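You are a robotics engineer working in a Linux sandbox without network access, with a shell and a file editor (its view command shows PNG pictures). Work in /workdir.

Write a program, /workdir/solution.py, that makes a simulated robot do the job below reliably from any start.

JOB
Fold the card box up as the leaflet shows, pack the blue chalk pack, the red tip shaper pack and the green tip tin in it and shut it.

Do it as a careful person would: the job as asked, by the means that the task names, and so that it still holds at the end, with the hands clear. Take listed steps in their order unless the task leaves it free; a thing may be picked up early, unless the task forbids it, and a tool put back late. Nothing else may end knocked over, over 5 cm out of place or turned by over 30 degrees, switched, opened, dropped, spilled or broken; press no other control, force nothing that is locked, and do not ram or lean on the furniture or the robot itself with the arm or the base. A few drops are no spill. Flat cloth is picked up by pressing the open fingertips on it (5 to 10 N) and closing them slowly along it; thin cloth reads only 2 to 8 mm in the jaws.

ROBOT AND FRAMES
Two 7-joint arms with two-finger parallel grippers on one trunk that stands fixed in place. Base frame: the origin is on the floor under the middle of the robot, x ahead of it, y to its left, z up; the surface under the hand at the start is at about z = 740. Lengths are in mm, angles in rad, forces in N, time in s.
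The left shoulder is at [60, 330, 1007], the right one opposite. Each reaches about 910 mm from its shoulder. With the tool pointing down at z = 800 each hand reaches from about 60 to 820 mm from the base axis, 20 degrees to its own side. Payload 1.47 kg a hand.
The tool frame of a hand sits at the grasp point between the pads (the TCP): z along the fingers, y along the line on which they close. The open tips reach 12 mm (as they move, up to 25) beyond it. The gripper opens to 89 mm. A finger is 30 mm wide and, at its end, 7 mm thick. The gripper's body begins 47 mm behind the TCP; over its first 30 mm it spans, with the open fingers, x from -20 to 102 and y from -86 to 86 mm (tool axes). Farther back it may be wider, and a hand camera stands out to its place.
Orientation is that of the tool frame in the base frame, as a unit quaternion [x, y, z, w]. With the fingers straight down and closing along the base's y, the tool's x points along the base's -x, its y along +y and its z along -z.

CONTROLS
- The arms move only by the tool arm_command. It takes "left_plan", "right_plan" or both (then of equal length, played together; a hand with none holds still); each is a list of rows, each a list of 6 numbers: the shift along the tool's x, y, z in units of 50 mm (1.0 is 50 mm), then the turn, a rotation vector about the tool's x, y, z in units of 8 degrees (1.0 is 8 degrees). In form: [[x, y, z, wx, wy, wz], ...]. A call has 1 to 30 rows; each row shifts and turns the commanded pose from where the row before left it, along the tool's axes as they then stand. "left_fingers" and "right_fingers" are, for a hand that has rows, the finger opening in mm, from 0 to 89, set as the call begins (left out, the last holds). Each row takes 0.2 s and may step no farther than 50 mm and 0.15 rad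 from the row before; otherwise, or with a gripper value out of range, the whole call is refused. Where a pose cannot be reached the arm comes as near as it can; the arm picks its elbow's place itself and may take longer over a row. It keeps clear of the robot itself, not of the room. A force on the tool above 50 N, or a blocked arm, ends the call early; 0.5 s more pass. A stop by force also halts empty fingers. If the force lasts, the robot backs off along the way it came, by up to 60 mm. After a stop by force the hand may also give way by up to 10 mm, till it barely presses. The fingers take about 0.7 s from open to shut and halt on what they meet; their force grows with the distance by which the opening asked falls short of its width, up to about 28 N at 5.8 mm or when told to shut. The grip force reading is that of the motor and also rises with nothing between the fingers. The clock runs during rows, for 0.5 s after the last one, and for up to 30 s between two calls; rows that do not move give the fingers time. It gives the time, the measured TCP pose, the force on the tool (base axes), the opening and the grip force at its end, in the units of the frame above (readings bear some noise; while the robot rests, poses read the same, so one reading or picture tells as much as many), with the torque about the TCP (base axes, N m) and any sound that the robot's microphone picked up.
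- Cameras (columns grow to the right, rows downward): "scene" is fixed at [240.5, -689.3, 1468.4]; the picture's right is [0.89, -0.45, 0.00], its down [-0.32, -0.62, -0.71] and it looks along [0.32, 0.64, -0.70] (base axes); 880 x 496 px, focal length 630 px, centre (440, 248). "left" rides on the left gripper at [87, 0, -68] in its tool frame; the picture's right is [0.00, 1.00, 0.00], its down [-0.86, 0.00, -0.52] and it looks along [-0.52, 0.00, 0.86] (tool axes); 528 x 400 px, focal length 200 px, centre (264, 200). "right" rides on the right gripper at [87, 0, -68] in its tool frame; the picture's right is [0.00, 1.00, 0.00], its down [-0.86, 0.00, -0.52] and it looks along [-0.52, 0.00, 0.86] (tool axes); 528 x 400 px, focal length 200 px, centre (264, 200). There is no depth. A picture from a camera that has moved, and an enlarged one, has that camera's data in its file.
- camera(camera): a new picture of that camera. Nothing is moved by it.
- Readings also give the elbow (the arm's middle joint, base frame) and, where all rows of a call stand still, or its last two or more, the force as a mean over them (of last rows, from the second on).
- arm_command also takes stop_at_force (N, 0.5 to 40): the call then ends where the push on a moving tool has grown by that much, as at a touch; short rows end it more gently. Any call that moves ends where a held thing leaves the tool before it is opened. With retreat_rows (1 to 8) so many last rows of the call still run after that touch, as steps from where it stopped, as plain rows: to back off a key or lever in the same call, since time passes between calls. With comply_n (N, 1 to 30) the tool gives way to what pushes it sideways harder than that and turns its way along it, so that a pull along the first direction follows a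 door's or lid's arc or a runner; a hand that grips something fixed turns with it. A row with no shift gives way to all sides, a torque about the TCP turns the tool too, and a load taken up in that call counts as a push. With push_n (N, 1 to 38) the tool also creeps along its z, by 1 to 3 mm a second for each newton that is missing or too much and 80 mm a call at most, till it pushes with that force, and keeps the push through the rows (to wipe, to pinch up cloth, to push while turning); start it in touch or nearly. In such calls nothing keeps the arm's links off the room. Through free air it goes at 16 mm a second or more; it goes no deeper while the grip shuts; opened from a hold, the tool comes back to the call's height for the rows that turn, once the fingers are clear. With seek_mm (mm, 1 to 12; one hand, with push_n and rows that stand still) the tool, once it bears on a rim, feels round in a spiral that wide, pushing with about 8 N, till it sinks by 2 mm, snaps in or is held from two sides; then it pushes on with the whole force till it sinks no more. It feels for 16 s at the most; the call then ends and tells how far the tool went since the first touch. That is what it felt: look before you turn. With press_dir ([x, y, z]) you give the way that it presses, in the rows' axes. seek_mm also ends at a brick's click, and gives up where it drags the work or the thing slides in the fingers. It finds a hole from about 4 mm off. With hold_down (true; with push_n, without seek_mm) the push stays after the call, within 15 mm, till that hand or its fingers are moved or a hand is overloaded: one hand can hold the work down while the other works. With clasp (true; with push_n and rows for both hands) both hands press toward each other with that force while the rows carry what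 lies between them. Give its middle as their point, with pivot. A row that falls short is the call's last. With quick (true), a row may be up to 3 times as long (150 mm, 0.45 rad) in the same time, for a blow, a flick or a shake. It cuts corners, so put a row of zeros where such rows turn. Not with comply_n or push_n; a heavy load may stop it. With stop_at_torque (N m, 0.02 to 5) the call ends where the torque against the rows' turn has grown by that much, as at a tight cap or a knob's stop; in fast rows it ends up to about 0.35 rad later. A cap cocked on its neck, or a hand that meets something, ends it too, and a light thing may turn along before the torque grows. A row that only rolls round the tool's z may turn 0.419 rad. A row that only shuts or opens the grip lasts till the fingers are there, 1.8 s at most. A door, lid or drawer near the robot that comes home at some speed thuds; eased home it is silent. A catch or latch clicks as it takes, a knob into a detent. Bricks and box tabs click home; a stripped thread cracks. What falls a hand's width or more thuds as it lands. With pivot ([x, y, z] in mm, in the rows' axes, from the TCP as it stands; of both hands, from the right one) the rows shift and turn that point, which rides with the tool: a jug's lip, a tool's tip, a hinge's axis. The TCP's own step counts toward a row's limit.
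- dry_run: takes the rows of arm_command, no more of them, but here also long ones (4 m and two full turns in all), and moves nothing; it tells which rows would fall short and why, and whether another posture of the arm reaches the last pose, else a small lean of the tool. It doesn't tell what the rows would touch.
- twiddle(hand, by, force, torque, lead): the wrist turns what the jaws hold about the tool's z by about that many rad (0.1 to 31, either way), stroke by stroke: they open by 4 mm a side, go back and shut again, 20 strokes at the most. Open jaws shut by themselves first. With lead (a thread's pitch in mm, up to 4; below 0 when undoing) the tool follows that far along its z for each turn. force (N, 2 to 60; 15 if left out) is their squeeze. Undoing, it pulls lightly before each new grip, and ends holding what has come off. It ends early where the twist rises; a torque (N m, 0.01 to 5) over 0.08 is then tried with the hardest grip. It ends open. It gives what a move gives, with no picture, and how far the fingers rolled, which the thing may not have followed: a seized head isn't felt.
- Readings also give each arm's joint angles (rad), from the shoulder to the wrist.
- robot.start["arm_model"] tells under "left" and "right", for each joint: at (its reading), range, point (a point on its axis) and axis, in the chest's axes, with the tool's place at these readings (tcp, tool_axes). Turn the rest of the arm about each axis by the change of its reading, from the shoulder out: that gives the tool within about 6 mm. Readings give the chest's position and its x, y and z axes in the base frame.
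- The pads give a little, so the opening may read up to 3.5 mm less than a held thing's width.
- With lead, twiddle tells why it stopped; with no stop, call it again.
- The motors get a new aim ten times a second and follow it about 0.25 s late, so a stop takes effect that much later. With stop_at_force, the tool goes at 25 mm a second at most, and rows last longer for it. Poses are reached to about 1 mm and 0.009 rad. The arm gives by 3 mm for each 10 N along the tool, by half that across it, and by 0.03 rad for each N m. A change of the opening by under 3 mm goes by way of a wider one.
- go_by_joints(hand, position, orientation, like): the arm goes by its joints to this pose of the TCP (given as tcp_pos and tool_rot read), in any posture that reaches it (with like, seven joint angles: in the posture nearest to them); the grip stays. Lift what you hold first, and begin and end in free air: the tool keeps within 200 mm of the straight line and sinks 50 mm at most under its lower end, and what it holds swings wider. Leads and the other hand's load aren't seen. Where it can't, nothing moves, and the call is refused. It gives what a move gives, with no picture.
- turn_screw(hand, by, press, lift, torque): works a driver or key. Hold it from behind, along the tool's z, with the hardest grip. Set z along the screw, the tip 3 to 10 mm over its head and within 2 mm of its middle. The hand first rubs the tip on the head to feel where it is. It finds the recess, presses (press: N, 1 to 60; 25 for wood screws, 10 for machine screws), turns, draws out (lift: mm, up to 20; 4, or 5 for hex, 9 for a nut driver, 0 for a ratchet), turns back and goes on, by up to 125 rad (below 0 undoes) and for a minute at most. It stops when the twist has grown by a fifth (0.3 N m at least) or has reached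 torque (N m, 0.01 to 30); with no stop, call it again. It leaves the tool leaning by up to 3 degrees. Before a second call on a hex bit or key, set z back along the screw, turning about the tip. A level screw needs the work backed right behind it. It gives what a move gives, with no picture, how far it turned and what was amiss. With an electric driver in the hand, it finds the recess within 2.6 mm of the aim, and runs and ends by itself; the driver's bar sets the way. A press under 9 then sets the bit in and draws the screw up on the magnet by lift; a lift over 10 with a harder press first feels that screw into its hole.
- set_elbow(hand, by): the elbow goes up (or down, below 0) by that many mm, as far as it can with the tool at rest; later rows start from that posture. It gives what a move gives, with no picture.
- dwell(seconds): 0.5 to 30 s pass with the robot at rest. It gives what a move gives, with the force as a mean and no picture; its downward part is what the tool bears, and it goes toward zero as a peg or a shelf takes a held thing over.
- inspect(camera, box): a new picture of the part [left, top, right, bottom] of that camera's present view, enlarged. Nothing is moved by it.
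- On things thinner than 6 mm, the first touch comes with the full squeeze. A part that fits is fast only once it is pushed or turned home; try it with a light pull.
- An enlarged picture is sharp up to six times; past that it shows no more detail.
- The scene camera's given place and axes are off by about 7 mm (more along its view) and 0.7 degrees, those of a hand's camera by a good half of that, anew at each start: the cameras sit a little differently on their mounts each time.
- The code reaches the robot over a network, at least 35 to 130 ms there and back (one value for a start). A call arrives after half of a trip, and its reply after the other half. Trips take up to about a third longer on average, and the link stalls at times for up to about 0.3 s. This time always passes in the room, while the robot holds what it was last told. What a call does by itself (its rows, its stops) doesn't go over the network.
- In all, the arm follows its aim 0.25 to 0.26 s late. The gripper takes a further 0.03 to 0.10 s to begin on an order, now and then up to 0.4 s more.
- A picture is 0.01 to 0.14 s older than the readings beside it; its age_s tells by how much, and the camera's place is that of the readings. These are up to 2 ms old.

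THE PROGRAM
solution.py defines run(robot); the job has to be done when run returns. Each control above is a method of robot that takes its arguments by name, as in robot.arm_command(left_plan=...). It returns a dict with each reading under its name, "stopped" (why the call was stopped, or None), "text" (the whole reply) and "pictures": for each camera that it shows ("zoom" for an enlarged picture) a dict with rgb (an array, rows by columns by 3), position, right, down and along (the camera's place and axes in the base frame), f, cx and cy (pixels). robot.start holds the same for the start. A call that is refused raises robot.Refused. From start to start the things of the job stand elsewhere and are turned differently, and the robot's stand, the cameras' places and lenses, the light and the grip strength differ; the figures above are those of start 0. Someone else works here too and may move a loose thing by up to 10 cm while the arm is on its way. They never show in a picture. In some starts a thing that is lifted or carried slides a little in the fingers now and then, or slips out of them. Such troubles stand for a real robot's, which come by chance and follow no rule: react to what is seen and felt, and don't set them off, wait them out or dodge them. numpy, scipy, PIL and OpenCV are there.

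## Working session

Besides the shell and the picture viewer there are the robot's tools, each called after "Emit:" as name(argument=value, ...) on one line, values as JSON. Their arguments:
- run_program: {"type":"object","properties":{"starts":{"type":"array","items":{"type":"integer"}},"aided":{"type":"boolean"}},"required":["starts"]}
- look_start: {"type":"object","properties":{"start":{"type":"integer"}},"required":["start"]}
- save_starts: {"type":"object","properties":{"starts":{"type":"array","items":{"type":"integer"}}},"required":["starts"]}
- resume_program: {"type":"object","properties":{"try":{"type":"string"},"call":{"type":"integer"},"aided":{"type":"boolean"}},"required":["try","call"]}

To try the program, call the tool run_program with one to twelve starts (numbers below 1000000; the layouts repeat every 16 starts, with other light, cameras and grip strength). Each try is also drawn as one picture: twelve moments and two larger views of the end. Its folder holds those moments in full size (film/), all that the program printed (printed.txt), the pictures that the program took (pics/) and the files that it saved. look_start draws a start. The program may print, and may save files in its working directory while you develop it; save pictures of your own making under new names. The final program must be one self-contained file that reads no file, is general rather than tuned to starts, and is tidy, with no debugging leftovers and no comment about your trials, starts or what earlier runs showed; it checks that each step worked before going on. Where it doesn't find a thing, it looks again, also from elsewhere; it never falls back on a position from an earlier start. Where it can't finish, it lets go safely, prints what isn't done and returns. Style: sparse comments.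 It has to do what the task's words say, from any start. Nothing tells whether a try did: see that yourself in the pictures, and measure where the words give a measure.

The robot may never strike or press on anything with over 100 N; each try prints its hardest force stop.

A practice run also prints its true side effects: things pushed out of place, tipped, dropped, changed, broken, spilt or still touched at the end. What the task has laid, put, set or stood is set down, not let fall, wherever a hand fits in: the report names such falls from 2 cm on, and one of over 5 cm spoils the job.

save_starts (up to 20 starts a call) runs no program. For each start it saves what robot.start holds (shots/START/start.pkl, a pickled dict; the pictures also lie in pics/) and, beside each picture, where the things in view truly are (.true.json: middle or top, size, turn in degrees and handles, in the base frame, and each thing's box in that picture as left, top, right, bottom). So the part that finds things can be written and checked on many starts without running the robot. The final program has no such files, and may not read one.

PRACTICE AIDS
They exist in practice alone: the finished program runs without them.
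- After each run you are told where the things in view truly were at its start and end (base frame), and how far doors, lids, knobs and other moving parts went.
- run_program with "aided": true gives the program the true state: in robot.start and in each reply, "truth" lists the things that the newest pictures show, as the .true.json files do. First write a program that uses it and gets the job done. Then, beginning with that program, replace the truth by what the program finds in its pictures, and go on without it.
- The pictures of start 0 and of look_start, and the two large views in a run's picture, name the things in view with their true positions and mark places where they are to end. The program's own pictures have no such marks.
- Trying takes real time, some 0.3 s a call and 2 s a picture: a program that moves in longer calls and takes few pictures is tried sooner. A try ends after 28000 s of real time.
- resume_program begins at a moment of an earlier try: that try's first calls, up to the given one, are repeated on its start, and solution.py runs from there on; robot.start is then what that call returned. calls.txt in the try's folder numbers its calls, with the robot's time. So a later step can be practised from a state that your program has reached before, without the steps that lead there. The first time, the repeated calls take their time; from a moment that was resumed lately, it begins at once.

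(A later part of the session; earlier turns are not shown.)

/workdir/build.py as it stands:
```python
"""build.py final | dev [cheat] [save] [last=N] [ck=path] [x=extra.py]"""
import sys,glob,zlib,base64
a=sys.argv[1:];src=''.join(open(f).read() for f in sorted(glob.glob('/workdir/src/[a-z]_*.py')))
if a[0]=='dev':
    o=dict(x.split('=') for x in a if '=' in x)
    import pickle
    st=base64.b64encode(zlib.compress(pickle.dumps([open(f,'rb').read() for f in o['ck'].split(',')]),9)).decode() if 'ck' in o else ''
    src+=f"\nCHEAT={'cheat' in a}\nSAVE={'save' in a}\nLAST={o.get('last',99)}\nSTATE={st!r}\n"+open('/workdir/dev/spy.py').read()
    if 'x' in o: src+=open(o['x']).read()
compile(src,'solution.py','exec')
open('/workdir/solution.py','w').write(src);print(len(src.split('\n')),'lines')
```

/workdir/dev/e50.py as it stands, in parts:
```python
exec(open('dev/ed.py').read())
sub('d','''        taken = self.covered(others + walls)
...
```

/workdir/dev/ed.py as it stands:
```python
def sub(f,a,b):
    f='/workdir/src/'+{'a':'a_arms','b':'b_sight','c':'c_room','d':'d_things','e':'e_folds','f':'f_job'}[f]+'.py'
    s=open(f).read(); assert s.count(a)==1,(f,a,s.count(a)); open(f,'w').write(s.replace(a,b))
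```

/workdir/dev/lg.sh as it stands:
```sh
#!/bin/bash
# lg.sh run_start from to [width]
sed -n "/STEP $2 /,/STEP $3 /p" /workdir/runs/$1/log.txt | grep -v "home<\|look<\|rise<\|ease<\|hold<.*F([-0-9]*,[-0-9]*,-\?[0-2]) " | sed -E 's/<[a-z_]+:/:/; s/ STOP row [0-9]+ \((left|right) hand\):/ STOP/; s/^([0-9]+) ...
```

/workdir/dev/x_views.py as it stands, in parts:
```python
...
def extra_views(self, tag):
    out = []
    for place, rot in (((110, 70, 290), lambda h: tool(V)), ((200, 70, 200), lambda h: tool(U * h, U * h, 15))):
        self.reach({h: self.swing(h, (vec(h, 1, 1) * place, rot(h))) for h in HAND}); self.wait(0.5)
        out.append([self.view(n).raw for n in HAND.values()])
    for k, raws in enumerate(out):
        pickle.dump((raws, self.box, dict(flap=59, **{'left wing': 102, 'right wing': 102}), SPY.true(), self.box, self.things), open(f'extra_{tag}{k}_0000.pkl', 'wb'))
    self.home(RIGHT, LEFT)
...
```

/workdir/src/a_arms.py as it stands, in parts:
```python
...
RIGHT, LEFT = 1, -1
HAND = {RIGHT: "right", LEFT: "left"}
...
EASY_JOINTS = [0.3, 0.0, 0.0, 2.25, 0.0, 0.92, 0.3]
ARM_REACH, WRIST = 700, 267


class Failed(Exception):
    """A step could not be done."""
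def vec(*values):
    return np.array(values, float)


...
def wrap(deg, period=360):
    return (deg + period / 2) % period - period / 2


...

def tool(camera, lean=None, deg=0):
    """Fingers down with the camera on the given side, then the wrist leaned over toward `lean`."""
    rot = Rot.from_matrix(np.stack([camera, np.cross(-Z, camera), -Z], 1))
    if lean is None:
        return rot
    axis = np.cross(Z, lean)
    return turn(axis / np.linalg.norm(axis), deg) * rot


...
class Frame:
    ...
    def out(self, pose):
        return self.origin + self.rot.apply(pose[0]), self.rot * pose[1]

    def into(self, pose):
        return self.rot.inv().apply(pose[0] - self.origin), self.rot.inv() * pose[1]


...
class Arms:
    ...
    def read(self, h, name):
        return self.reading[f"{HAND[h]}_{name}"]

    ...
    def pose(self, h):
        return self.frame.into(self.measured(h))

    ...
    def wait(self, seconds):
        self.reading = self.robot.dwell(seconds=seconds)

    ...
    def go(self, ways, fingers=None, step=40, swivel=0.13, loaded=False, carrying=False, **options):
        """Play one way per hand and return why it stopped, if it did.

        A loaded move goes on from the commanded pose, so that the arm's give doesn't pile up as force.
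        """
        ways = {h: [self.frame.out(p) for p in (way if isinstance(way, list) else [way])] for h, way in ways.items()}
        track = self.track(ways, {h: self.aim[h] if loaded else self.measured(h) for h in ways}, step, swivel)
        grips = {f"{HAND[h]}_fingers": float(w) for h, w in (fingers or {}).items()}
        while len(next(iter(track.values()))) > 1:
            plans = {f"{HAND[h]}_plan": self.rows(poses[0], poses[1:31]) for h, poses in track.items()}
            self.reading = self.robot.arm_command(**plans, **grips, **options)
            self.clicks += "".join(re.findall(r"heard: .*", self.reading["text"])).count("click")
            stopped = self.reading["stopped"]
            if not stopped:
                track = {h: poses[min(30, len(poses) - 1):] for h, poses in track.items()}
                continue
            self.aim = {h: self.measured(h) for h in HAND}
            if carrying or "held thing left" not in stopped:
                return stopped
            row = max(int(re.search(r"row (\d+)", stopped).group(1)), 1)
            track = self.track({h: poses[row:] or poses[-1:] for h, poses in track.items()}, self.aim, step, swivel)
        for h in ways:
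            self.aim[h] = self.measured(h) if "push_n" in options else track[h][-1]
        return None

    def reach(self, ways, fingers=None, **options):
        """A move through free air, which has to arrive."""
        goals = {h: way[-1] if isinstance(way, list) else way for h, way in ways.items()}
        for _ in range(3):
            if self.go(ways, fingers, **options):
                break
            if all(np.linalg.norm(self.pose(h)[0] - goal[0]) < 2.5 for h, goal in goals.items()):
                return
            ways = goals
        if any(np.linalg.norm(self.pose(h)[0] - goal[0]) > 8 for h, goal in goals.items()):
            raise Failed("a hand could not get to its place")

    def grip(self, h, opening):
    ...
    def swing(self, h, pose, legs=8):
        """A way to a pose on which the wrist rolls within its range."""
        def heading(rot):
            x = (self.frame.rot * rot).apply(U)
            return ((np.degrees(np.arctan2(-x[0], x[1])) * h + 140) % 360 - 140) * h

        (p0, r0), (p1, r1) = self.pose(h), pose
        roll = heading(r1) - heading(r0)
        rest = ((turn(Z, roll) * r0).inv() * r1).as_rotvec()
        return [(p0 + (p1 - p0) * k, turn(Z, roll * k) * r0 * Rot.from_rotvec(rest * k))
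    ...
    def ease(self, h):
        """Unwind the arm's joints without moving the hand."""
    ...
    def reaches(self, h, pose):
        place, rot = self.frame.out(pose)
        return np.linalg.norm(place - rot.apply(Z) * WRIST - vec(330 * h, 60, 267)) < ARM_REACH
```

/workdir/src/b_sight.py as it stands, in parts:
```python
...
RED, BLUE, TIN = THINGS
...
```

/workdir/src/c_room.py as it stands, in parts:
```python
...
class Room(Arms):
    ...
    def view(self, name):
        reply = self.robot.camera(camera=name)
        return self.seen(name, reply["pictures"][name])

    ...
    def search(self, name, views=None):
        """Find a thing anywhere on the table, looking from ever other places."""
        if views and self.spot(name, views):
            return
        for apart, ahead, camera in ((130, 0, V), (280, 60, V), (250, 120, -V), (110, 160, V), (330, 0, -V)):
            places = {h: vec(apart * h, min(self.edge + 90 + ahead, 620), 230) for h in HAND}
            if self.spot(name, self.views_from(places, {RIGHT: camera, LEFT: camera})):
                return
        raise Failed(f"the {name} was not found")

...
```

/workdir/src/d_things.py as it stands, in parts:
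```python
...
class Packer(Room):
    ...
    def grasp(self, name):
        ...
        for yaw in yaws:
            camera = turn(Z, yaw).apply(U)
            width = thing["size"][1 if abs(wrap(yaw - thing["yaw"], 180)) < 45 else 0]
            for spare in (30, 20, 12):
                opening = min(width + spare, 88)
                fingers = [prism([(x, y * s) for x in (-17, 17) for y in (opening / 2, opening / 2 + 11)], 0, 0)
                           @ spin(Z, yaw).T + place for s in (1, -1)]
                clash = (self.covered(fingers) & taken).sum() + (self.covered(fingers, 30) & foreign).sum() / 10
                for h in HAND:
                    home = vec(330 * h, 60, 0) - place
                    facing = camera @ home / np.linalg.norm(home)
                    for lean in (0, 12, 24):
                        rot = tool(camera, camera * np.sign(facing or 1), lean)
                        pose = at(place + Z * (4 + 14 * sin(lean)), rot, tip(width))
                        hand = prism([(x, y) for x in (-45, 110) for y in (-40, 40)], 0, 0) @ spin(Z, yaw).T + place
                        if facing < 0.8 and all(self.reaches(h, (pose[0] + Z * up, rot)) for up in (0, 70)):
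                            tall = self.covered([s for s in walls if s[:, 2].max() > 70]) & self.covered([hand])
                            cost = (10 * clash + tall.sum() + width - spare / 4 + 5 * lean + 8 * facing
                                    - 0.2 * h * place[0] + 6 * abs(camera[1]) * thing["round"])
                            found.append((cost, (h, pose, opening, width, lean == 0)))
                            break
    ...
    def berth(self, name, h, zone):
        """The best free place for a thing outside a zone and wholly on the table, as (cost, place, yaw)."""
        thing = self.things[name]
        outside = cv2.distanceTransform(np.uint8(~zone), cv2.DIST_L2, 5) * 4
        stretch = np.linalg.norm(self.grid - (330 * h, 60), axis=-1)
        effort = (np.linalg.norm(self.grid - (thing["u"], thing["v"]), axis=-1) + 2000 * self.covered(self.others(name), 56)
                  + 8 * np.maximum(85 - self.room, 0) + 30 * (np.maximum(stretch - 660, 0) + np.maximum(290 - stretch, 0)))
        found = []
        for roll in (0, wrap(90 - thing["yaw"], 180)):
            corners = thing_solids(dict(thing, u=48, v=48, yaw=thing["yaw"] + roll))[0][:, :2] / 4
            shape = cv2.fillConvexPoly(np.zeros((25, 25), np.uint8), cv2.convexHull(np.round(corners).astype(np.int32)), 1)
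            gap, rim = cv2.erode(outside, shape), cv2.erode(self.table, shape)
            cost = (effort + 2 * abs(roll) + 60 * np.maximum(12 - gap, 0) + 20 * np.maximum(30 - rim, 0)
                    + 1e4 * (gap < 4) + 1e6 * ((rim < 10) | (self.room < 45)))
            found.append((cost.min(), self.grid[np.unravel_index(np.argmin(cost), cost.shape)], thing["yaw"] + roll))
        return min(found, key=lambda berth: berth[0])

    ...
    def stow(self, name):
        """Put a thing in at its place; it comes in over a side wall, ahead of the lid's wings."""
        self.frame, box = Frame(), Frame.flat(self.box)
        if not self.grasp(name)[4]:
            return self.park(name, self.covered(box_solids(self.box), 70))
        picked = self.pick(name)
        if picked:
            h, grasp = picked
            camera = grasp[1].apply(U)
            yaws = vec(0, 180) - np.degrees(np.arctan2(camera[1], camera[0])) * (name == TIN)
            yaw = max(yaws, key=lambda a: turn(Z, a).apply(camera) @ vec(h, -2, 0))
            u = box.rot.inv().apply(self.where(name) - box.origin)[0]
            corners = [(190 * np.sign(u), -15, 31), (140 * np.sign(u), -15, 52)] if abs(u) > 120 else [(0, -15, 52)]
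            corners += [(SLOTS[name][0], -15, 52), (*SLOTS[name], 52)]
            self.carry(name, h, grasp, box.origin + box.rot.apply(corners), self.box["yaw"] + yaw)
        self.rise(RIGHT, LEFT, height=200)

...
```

```bash
cd /workdir; cat > dev/e51.py <<'EOF'
exec(open('dev/ed.py').read())
sub('a','''        def heading(rot):
            x = (self.frame.rot * rot).apply(U)
            return ((np.degrees(np.arctan2(-x[0], x[1])) * h + 140) % 360 - 140) * h

        (p0, r0), (p1, r1) = self.pose(h), pose
        roll = heading(r1) - heading(r0)
''','''        def heading(pose, twist):
            place, rot = self.frame.out(pose)
            usual = bearing(place - shoulder(h)) - h * np.degrees(twist)
            return usual + wrap(bearing(rot.apply(U)) - usual)

        (p0, r0), (p1, r1) = self.pose(h), pose
        roll = heading(pose, 0) - heading((p0, r0), self.read(h, "joint angles")[6])
''')
sub('a','''def tool(camera, lean=None, deg=0):''','''def bearing(way):
    return np.degrees(np.arctan2(way[1], way[0]))


def shoulder(h):
    return vec(330 * h, 60, 267)


def tool(camera, lean=None, deg=0):''')
sub('a','''rot.apply(Z) * WRIST - vec(330 * h, 60, 267))''','''rot.apply(Z) * WRIST - shoulder(h))''')
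sub('a','''            stopped = self.reading["stopped"]
''','''            stopped = self.reading["stopped"] or (SHORT if SHORT in self.reading["text"] else None)
''')
sub('a','''ARM_REACH, WRIST = 700, 267
''','''ARM_REACH, WRIST = 700, 267
SHORT = "out of reach"
''')
sub('a','''        goals = {h: way[-1] if isinstance(way, list) else way for h, way in ways.items()}
        for _ in range(3):
            if self.go(ways, fingers, **options):
                break
            if all(np.linalg.norm(self.pose(h)[0] - goal[0]) < 2.5 for h, goal in goals.items()):
                return
            ways = goals
        if any(np.linalg.norm(self.pose(h)[0] - goal[0]) > 8 for h, goal in goals.items()):
            raise Failed("a hand could not get to its place")
''','''        def within(distance, angle):
            misses = [Frame(*goal).into(self.pose(h)) for h, goal in goals.items()]
            return all(np.linalg.norm(shift) < distance and rot.magnitude() < angle for shift, rot in misses)

        goals = {h: way[-1] if isinstance(way, list) else way for h, way in ways.items()}
        for _ in range(3):
            if self.go(ways, fingers, **options) not in (None, SHORT) or within(2.5, 0.06):
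                break
            ways = goals if within(20, 0.3) else {h: self.swing(h, goal) for h, goal in goals.items()}
        if not within(8, 0.3):
            raise Failed("a hand could not get to its place")
''')
sub('d','''home = vec(330 * h, 60, 0) - place''','''home = (shoulder(h) - place) * (1, 1, 0)''')
sub('d','''self.grid - (330 * h, 60), axis=-1''','''self.grid - shoulder(h)[:2], axis=-1''')
sub('d','''np.degrees(np.arctan2(camera[1], camera[0])) * (name == TIN)''','''bearing(camera) * (name == TIN)''')
sub('c','''((130, 0, V), (280, 60, V), (250, 120, -V), (110, 160, V), (330, 0, -V)):''','''((130, 0, V), (280, 60, V), (200, 120, -V), (110, 160, V), (240, 60, -U)):''')
sub('c','''{RIGHT: camera, LEFT: camera})):''','''{h: camera * (h, 1, 1) for h in HAND})):''')
sub('c','''        self.wait(0.5)
        return [self.view(name) for name in HAND.values()]
''','''        for h in HAND:
            self.ease(h)
        self.wait(0.5)
        return [self.view(name) for name in HAND.values()]
''')
EOF
python3 dev/e51.py; for s in 116 122 118; do echo == $s; dev/lg.sh 050_start$s 9 10 150 | grep -v "home<\|reach<\|ease<"; done | cut -c1-150 | grep -E "==|THING|LOOK|STOP|STEP|grip<pick" 
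```

```text
== 116
STEP 9 pack the things
LOOK 326 0.85 (1,480,1) err(0.2,0.4,1.4) LW=96/104 RW=96/103 0.6s
THING 330 red  n=1 (-208,708,54)  err(-1.0,-1.0,0)
LOOK 340 0.64 (0,480,0) err(-0.8,-0.4,0.3) LW=96/104 RW=96/103 2.5s
THING 344 red  n=1 (-141,724,48)  err(0.0,-0.5,3)
THING 348 red  n=1 (-141,724,46)  err(0.0,0.0,1)
356 lower: L(-24,507,32) F(-1,1,-1) w34 STOP changed by as much as was aske | b(1,0,-0)
LOOK 363 0.71 (1,482,1) err(-0.5,2.2,1.0) LW=96/104 RW=96/103 0.5s
THING 363 red  n=2 (-23,506,2)  err(0.0,-1.5,1)
THING 367 blue n=1 (-196,525,150)  err(0.0,-1.0,3)
374 lower: L(-30,458,30) F(-0,0,1) w28 STOP changed by as much as was aske | b(0,-2,-1)
LOOK 381 0.67 (1,483,1) err(-0.5,2.5,0.9) LW=96/104 RW=96/103 2.6s
THING 381 red  n=2 (-23,506,0)  err(0.0,-2.0,0)
THING 381 blue n=2 (-28,456,0)  err(1.5,-1.5,-1)
THING 385 gree n=1 (238,648,0)  err(-1.0,1.0,-0)
392 lower: R(41,486,31) F(1,1,1) w45 STOP changed by as much as was ask | b(0,-3,-1)
LOOK 399 0.78 (1,481,1) err(-0.4,0.5,0.8) LW=96/104 RW=96/103 0.6s
THING 399 red  n=2 (-22,506,2)  err(1.5,-1.5,2)
THING 399 blue n=2 (-28,456,5)  err(1.5,-2.0,4)
THING 399 gree n=2 (41,488,0)  err(1.5,2.2,0)
STEP 10 shut the lid
== 122
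STEP 9 pack the things
LOOK 317 0.96 (20,478,-0) err(0.4,0.5,-0.4) 0.6s
THING 322 red  n=1 (-211,470,36)  err(-2.0,-0.5,0)
330 lower: L(-4,505,30) F(0,0,0) w34 STOP changed by as much as was aske | b(-0,0,0)
LOOK 337 0.97 (20,478,-0) err(0.1,0.0,-0.1) 0.4s
THING 337 red  n=2 (-6,502,0)  err(-0.5,-3.0,0)
THING 341 blue n=1 (-194,565,21)  err(-1.5,0.0,0)
349 lower: L(-9,456,32) F(-0,1,0) w28 STOP changed by as much as was aske | b(-0,-0,0)
LOOK 356 0.97 (21,478,-0) err(0.5,0.4,-0.1) 0.4s
THING 356 red  n=2 (-5,505,0)  err(0.0,-1.0,0)
THING 356 blue n=2 (-12,454,6)  err(-1.0,-2.0,6)
THING 361 gree n=1 (301,648,0)  err(0.0,2.0,0)
LOOK 372 0.96 (20,478,-0) err(0.3,0.3,-0.1) 0.5s
THING 372 red  n=2 (-6,505,0)  err(-1.0,-1.0,0)
THING 372 blue n=2 (-12,456,0)  err(-1.0,0.0,0)
THING 376 gree n=1 (315,573,0)  err(-1.0,19.0,0)
THING 381 gree n=1 (317,555,0)  err(1.0,1.0,0)
THING 385 gree n=1 (318,555,0)  err(2.0,1.0,0)
392 lower: R(61,482,29) F(1,-0,1) w44 STOP changed by as much as was ask | b(-0,-0,0)
LOOK 399 0.98 (20,478,-0) err(0.5,0.1,-0.2) 0.4s
THING 399 red  n=2 (-4,504,0)  err(0.5,-2.0,0)
THING 399 blue n=2 (-12,456,0)  err(-1.0,0.0,0)
THING 399 gree n=2 (58,482,0)  err(0.3,0.2,-0)
STEP 10 shut the lid
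== 118
STEP 9 pack the things
LOOK 341 0.97 (-7,478,-1) err(-0.3,0.4,-0.5) RW=96/103 0.5s
THING 346 red  n=1 (-210,578,90)  err(-1.5,-1.5,1)
353 lower: L(-31,504,32) F(0,0,-1) w34 STOP changed by as much as was aske | b(0,-0,1)
LOOK 360 0.96 (-7,478,-0) err(-0.4,0.3,-0.3) RW=96/103 0.4s
THING 360 red  n=2 (-36,504,0)  err(-0.5,0.0,0)
THING 365 blue n=1 (-207,666,87)  err(-1.0,-2.0,1)
372 lower: L(-36,454,34) F(-1,1,0) w28 STOP changed by as much as was aske | b(0,1,0)
LOOK 379 0.97 (-7,479,-0) err(0.0,-0.2,-0.3) RW=96/103 0.5s
THING 379 red  n=2 (-35,504,-1)  err(-1.0,-1.0,-1)
THING 379 blue n=2 (-38,452,8)  err(0.0,-3.0,8)
THING 383 gree n=1 (228,533,0)  err(0.0,1.0,-0)
391 lower: R(34,481,30) F(-0,-0,-1) w45 STOP changed by as much as was ask | b(-0,0,0)
LOOK 399 0.98 (-7,479,-0) err(-0.1,-0.0,-0.4) RW=96/103 0.5s
THING 399 red  n=2 (-35,504,0)  err(-1.0,-1.5,0)
THING 399 blue n=2 (-39,452,8)  err(-1.0,-3.0,8)
THING 399 gree n=2 (32,482,0)  err(0.0,0.5,-0)
STEP 10 shut the lid
```

```bash
cd /workdir; sed -n '/^LOOK 326/,/^THING 348/p' runs/050_start116/log.txt | cut -c1-190; echo; sed -n '/^THING 356 blue/,/^THING 385/p' runs/050_start122/log.txt | cut -c1-190; echo; sed -n '/^STEP 5/,/^STEP 6/p' runs/050_start116/log.txt | cut -c1-170 | grep -E "LOOK|squeeze|snap"
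```

```text
LOOK 326 0.85 (1,480,1) err(0.2,0.4,1.4) LW=96/104 RW=96/103 0.6s
327 671s rise<pick: R(193,506,211) F(0,-0,0) w0 L(-190,507,210) F(0,0,-0) w0 | b(-0,-0,-1)
328 673s pick<stow: R(320,400,221) F(0,-0,-0) w0 L(-207,709,200) F(1,1,2) w64 | b(-0,-0,-1)
329 675s pick<stow: L(-207,708,99) F(0,-0,1) w64 | b(-0,-0,-1)
THING 330 red  n=1 (-208,708,54)  err(-1.0,-1.0,0)
331 676s pick<stow: L(-208,707,72) F(-0,-0,0) w64 | b(-0,-0,-1)
332 678s pick<stow: L(-208,709,29) F(-1,0,0) w64 | b(-0,-0,-1)
333 681s grip<pick: L(-208,709,29) F(-0,1,1) w0 | b(-0,-0,-1)
334 683s grip<release: L(-208,708,28) F(0,-0,1) w64 | b(-0,-0,-1)
335 684s rise<release: L(-209,709,90) F(0,-0,-1) w64 | b(-0,-0,-1)
336 685s rise<stow: R(320,400,221) F(-0,0,0) w0 L(-208,709,199) F(-0,0,0) w64 | b(-0,-0,-1)
337 687s home<look: R(189,54,210) F(-1,1,0) w0 L(-191,55,211) F(0,-0,0) w0 | b(-0,-0,-1)
338 688s look<look: | b(-0,-0,-1)
LOOK 340 0.64 (0,480,0) err(-0.8,-0.4,0.3) LW=96/104 RW=96/103 2.5s
341 692s rise<pick: R(190,535,210) F(1,0,0) w0 L(-190,535,211) F(-0,0,0) w0 | b(1,0,-0)
342 694s pick<stow: R(321,399,221) F(-0,1,-1) w0 L(-208,708,200) F(0,-1,0) w64 | b(1,0,-0)
343 696s pick<stow: L(-208,708,98) F(1,-0,-1) w64 | b(1,0,-0)
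THING 344 red  n=1 (-141,724,48)  err(0.0,-0.5,3)
345 697s rise<pick: R(321,399,221) F(-0,0,0) w0 L(-208,708,201) F(0,0,0) w64 | b(1,0,-0)
346 699s pick<stow: R(319,400,220) F(0,-0,0) w0 L(-141,724,200) F(0,0,0) w64 | b(1,0,-0)
347 701s pick<stow: L(-142,722,99) F(0,-0,-1) w64 | b(1,0,-0)
THING 348 red  n=1 (-141,724,46)  err(0.0,0.0,1)

THING 356 blue n=2 (-12,454,6)  err(-1.0,-2.0,6)
357 741s rise<pick: R(208,532,210) F(-0,-1,-1) w0 L(-169,534,211) F(0,1,-1) w0 | b(-1,-0,0)
358 743s pick<stow: R(302,648,199) F(-0,1,-0) w75 L(-322,400,222) F(0,-0,0) w0 | b(-1,-0,0)
359 744s pick<stow: R(301,645,200) F(0,0,-0) w75 L(-319,401,220) F(0,1,0) w0 | b(-1,-0,0)
360 746s pick<stow: R(303,645,97) F(-0,-0,0) w75 | b(-1,-0,0)
THING 361 gree n=1 (301,648,0)  err(0.0,2.0,0)
362 747s pick<stow: R(302,647,72) F(1,1,-0) w75 | b(-1,-0,0)
363 751s pick<stow: R(300,650,28) F(1,0,0) w75 | b(-1,-0,0)
364 753s grip<pick: R(300,650,28) F(-0,-0,0) w0 | b(-1,-0,0)
365 755s grip<release: R(300,650,28) F(-0,-0,0) w75 | b(-1,-0,0)
366 756s rise<release: R(302,650,90) F(-1,-0,-1) w75 | b(-1,-0,0)
367 757s rise<stow: R(301,648,201) F(-0,-0,-0) w75 L(-319,401,220) F(1,-1,1) w0 | b(-1,-0,0)
368 760s home<look: R(190,57,209) F(1,0,1) w0 L(-189,53,210) F(-1,1,-0) w0 | b(-1,-0,0)
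369 762s home<look: R(190,54,210) F(0,1,-1) w0 L(-190,55,211) F(1,-0,0) w0 | b(-1,-0,0)
370 763s look<look: | b(-1,-0,0)
LOOK 372 0.96 (20,478,-0) err(0.3,0.3,-0.1) 0.5s
THING 372 red  n=2 (-6,505,0)  err(-1.0,-1.0,0)
THING 372 blue n=2 (-12,456,0)  err(-1.0,0.0,0)
373 766s rise<pick: R(211,533,210) F(0,-0,0) w0 L(-169,534,211) F(0,1,-0) w0 | b(-0,-0,0)
374 768s pick<stow: R(300,647,200) F(-0,0,-0) w75 L(-318,401,219) F(0,1,1) w0 | b(-0,-0,0)
375 769s pick<stow: R(300,650,98) F(-0,-0,0) w75 | b(-0,-0,0)
THING 376 gree n=1 (315,573,0)  err(-1.0,19.0,0)
377 771s rise<pick: R(301,648,199) F(-0,0,-1) w75 L(-319,401,219) F(-1,1,0) w0 | b(-0,-0,0)
378 773s pick<stow: R(315,573,201) F(0,0,-0) w75 L(-322,399,221) F(-0,0,0) w0 | b(-0,-0,0)
379 774s pick<stow: R(313,572,99) F(0,-1,0) w75 | b(-0,-0,0)
380 775s pick<stow: R(316,573,96) F(0,-0,-0) w75 | b(-0,-0,0)
THING 381 gree n=1 (317,555,0)  err(1.0,1.0,0)
382 778s rise<pick: R(317,573,200) F(-1,-0,-0) w75 L(-322,399,221) F(-0,0,-1) w0 | b(-0,-0,0)
383 780s pick<stow: R(318,556,199) F(-0,-1,-1) w75 L(-319,400,220) F(0,-0,0) w0 | b(-0,-0,0)
384 781s pick<stow: R(316,554,98) F(0,-1,-0) w75 | b(-0,-0,0)
THING 385 gree n=1 (318,555,0)  err(2.0,1.0,0)

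LOOK 165 0.79 (12,488,-3) err(1.1,0.1,0.4) 0.6s
178 363s squeeze<lock_front: R(-1,-56,43) F(-1,3,2) w31 STOP row 3 (right hand): the held thing left the tool;  J[[-1.5, -0.6, 2.2, 2.2, 0.6, 0.6, 1.9], [0.3, 0.8, 0.2, 1
179 365s squeeze<lock_front: R(-0,-53,35) F(1,2,4) w31 | WT=98 IW=60 b(-0,2,-1)
180 366s squeeze<lock_front: R(0,-60,37) F(1,-3,9) w12 | FW=91 WT=68 IW=112 b(-0,2,-0)
181 368s squeeze<lock_front: R(1,-63,38) F(-2,9,-10) w9 | b(1,1,-0,t1)
182 371s squeeze<lock_front: R(0,-63,32) F(2,2,10) w9 | WT=80 IW=101 b(1,1,-0)
183 372s squeeze<lock_front: R(0,-63,32) F(-1,8,-5) w9 | b(1,1,-0)
184 374s grip<squeeze: R(0,-64,32) F(0,-0,0) w24 | IW=99 b(1,1,-0)
185 376s squeeze<lock_front: R(0,-80,88) F(-0,-0,1) w24 | b(1,1,-0)
186 377s snap<lock_front: R(0,-72,96) F(-1,0,0) w0 | b(1,1,-0)
187 378s snap<lock_front: R(0,-69,76) F(0,0,1) w0 | b(1,1,-0)
188 379s snap<lock_front: R(-0,-70,70) F(0,-2,3) w0 | b(1,1,-0)
189 380s snap<lock_front: R(0,-69,70) F(0,-2,7) w0 [heard: click, click] | b(1,1,-0)
190 380s snap<lock_front: R(0,-69,70) F(4,-6,16) w0 | b(1,1,-0)
191 381s snap<lock_front: R(0,-68,69) F(6,-9,24) w0 | LFE=91 RFE=91 b(1,1,-0)
192 382s snap<lock_front: R(0,-73,102) F(-0,1,1) w0 | b(1,1,-0)
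LOOK 200 0.75 (9,483,-2) err(0.4,0.4,0.9) FW=88/89 WT=84/80 IW=95/98 1.4s
```

View /workdir/runs/050_start116/film.png

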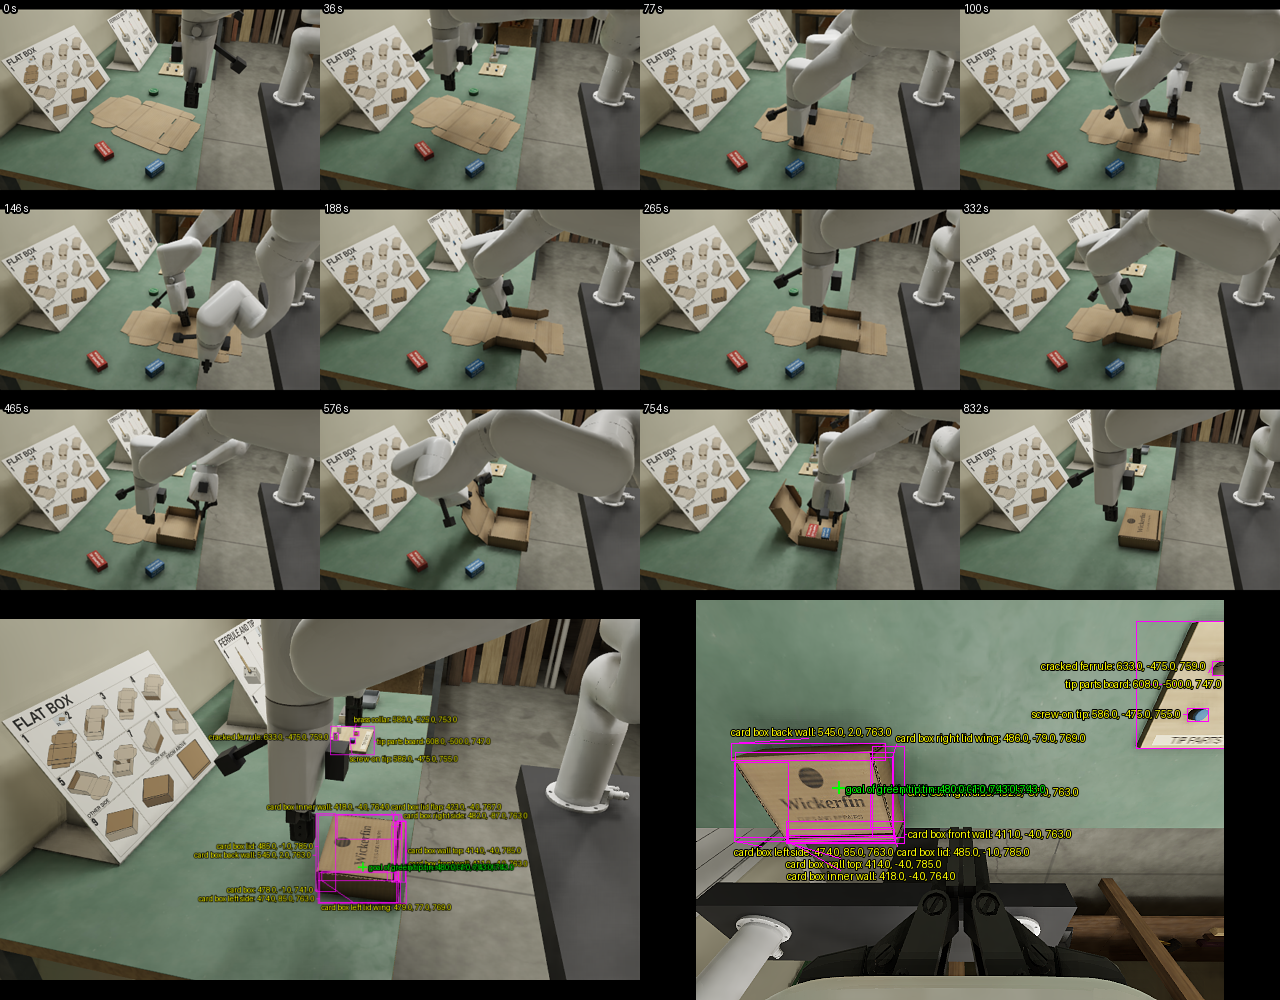

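```bash
cd /workdir; python3 build.py dev save; rm -f runs/04[0-6]_*/look_*.pkl runs/04[0-6]_*/thing_*.pkl
```

```text
1520 lines
```

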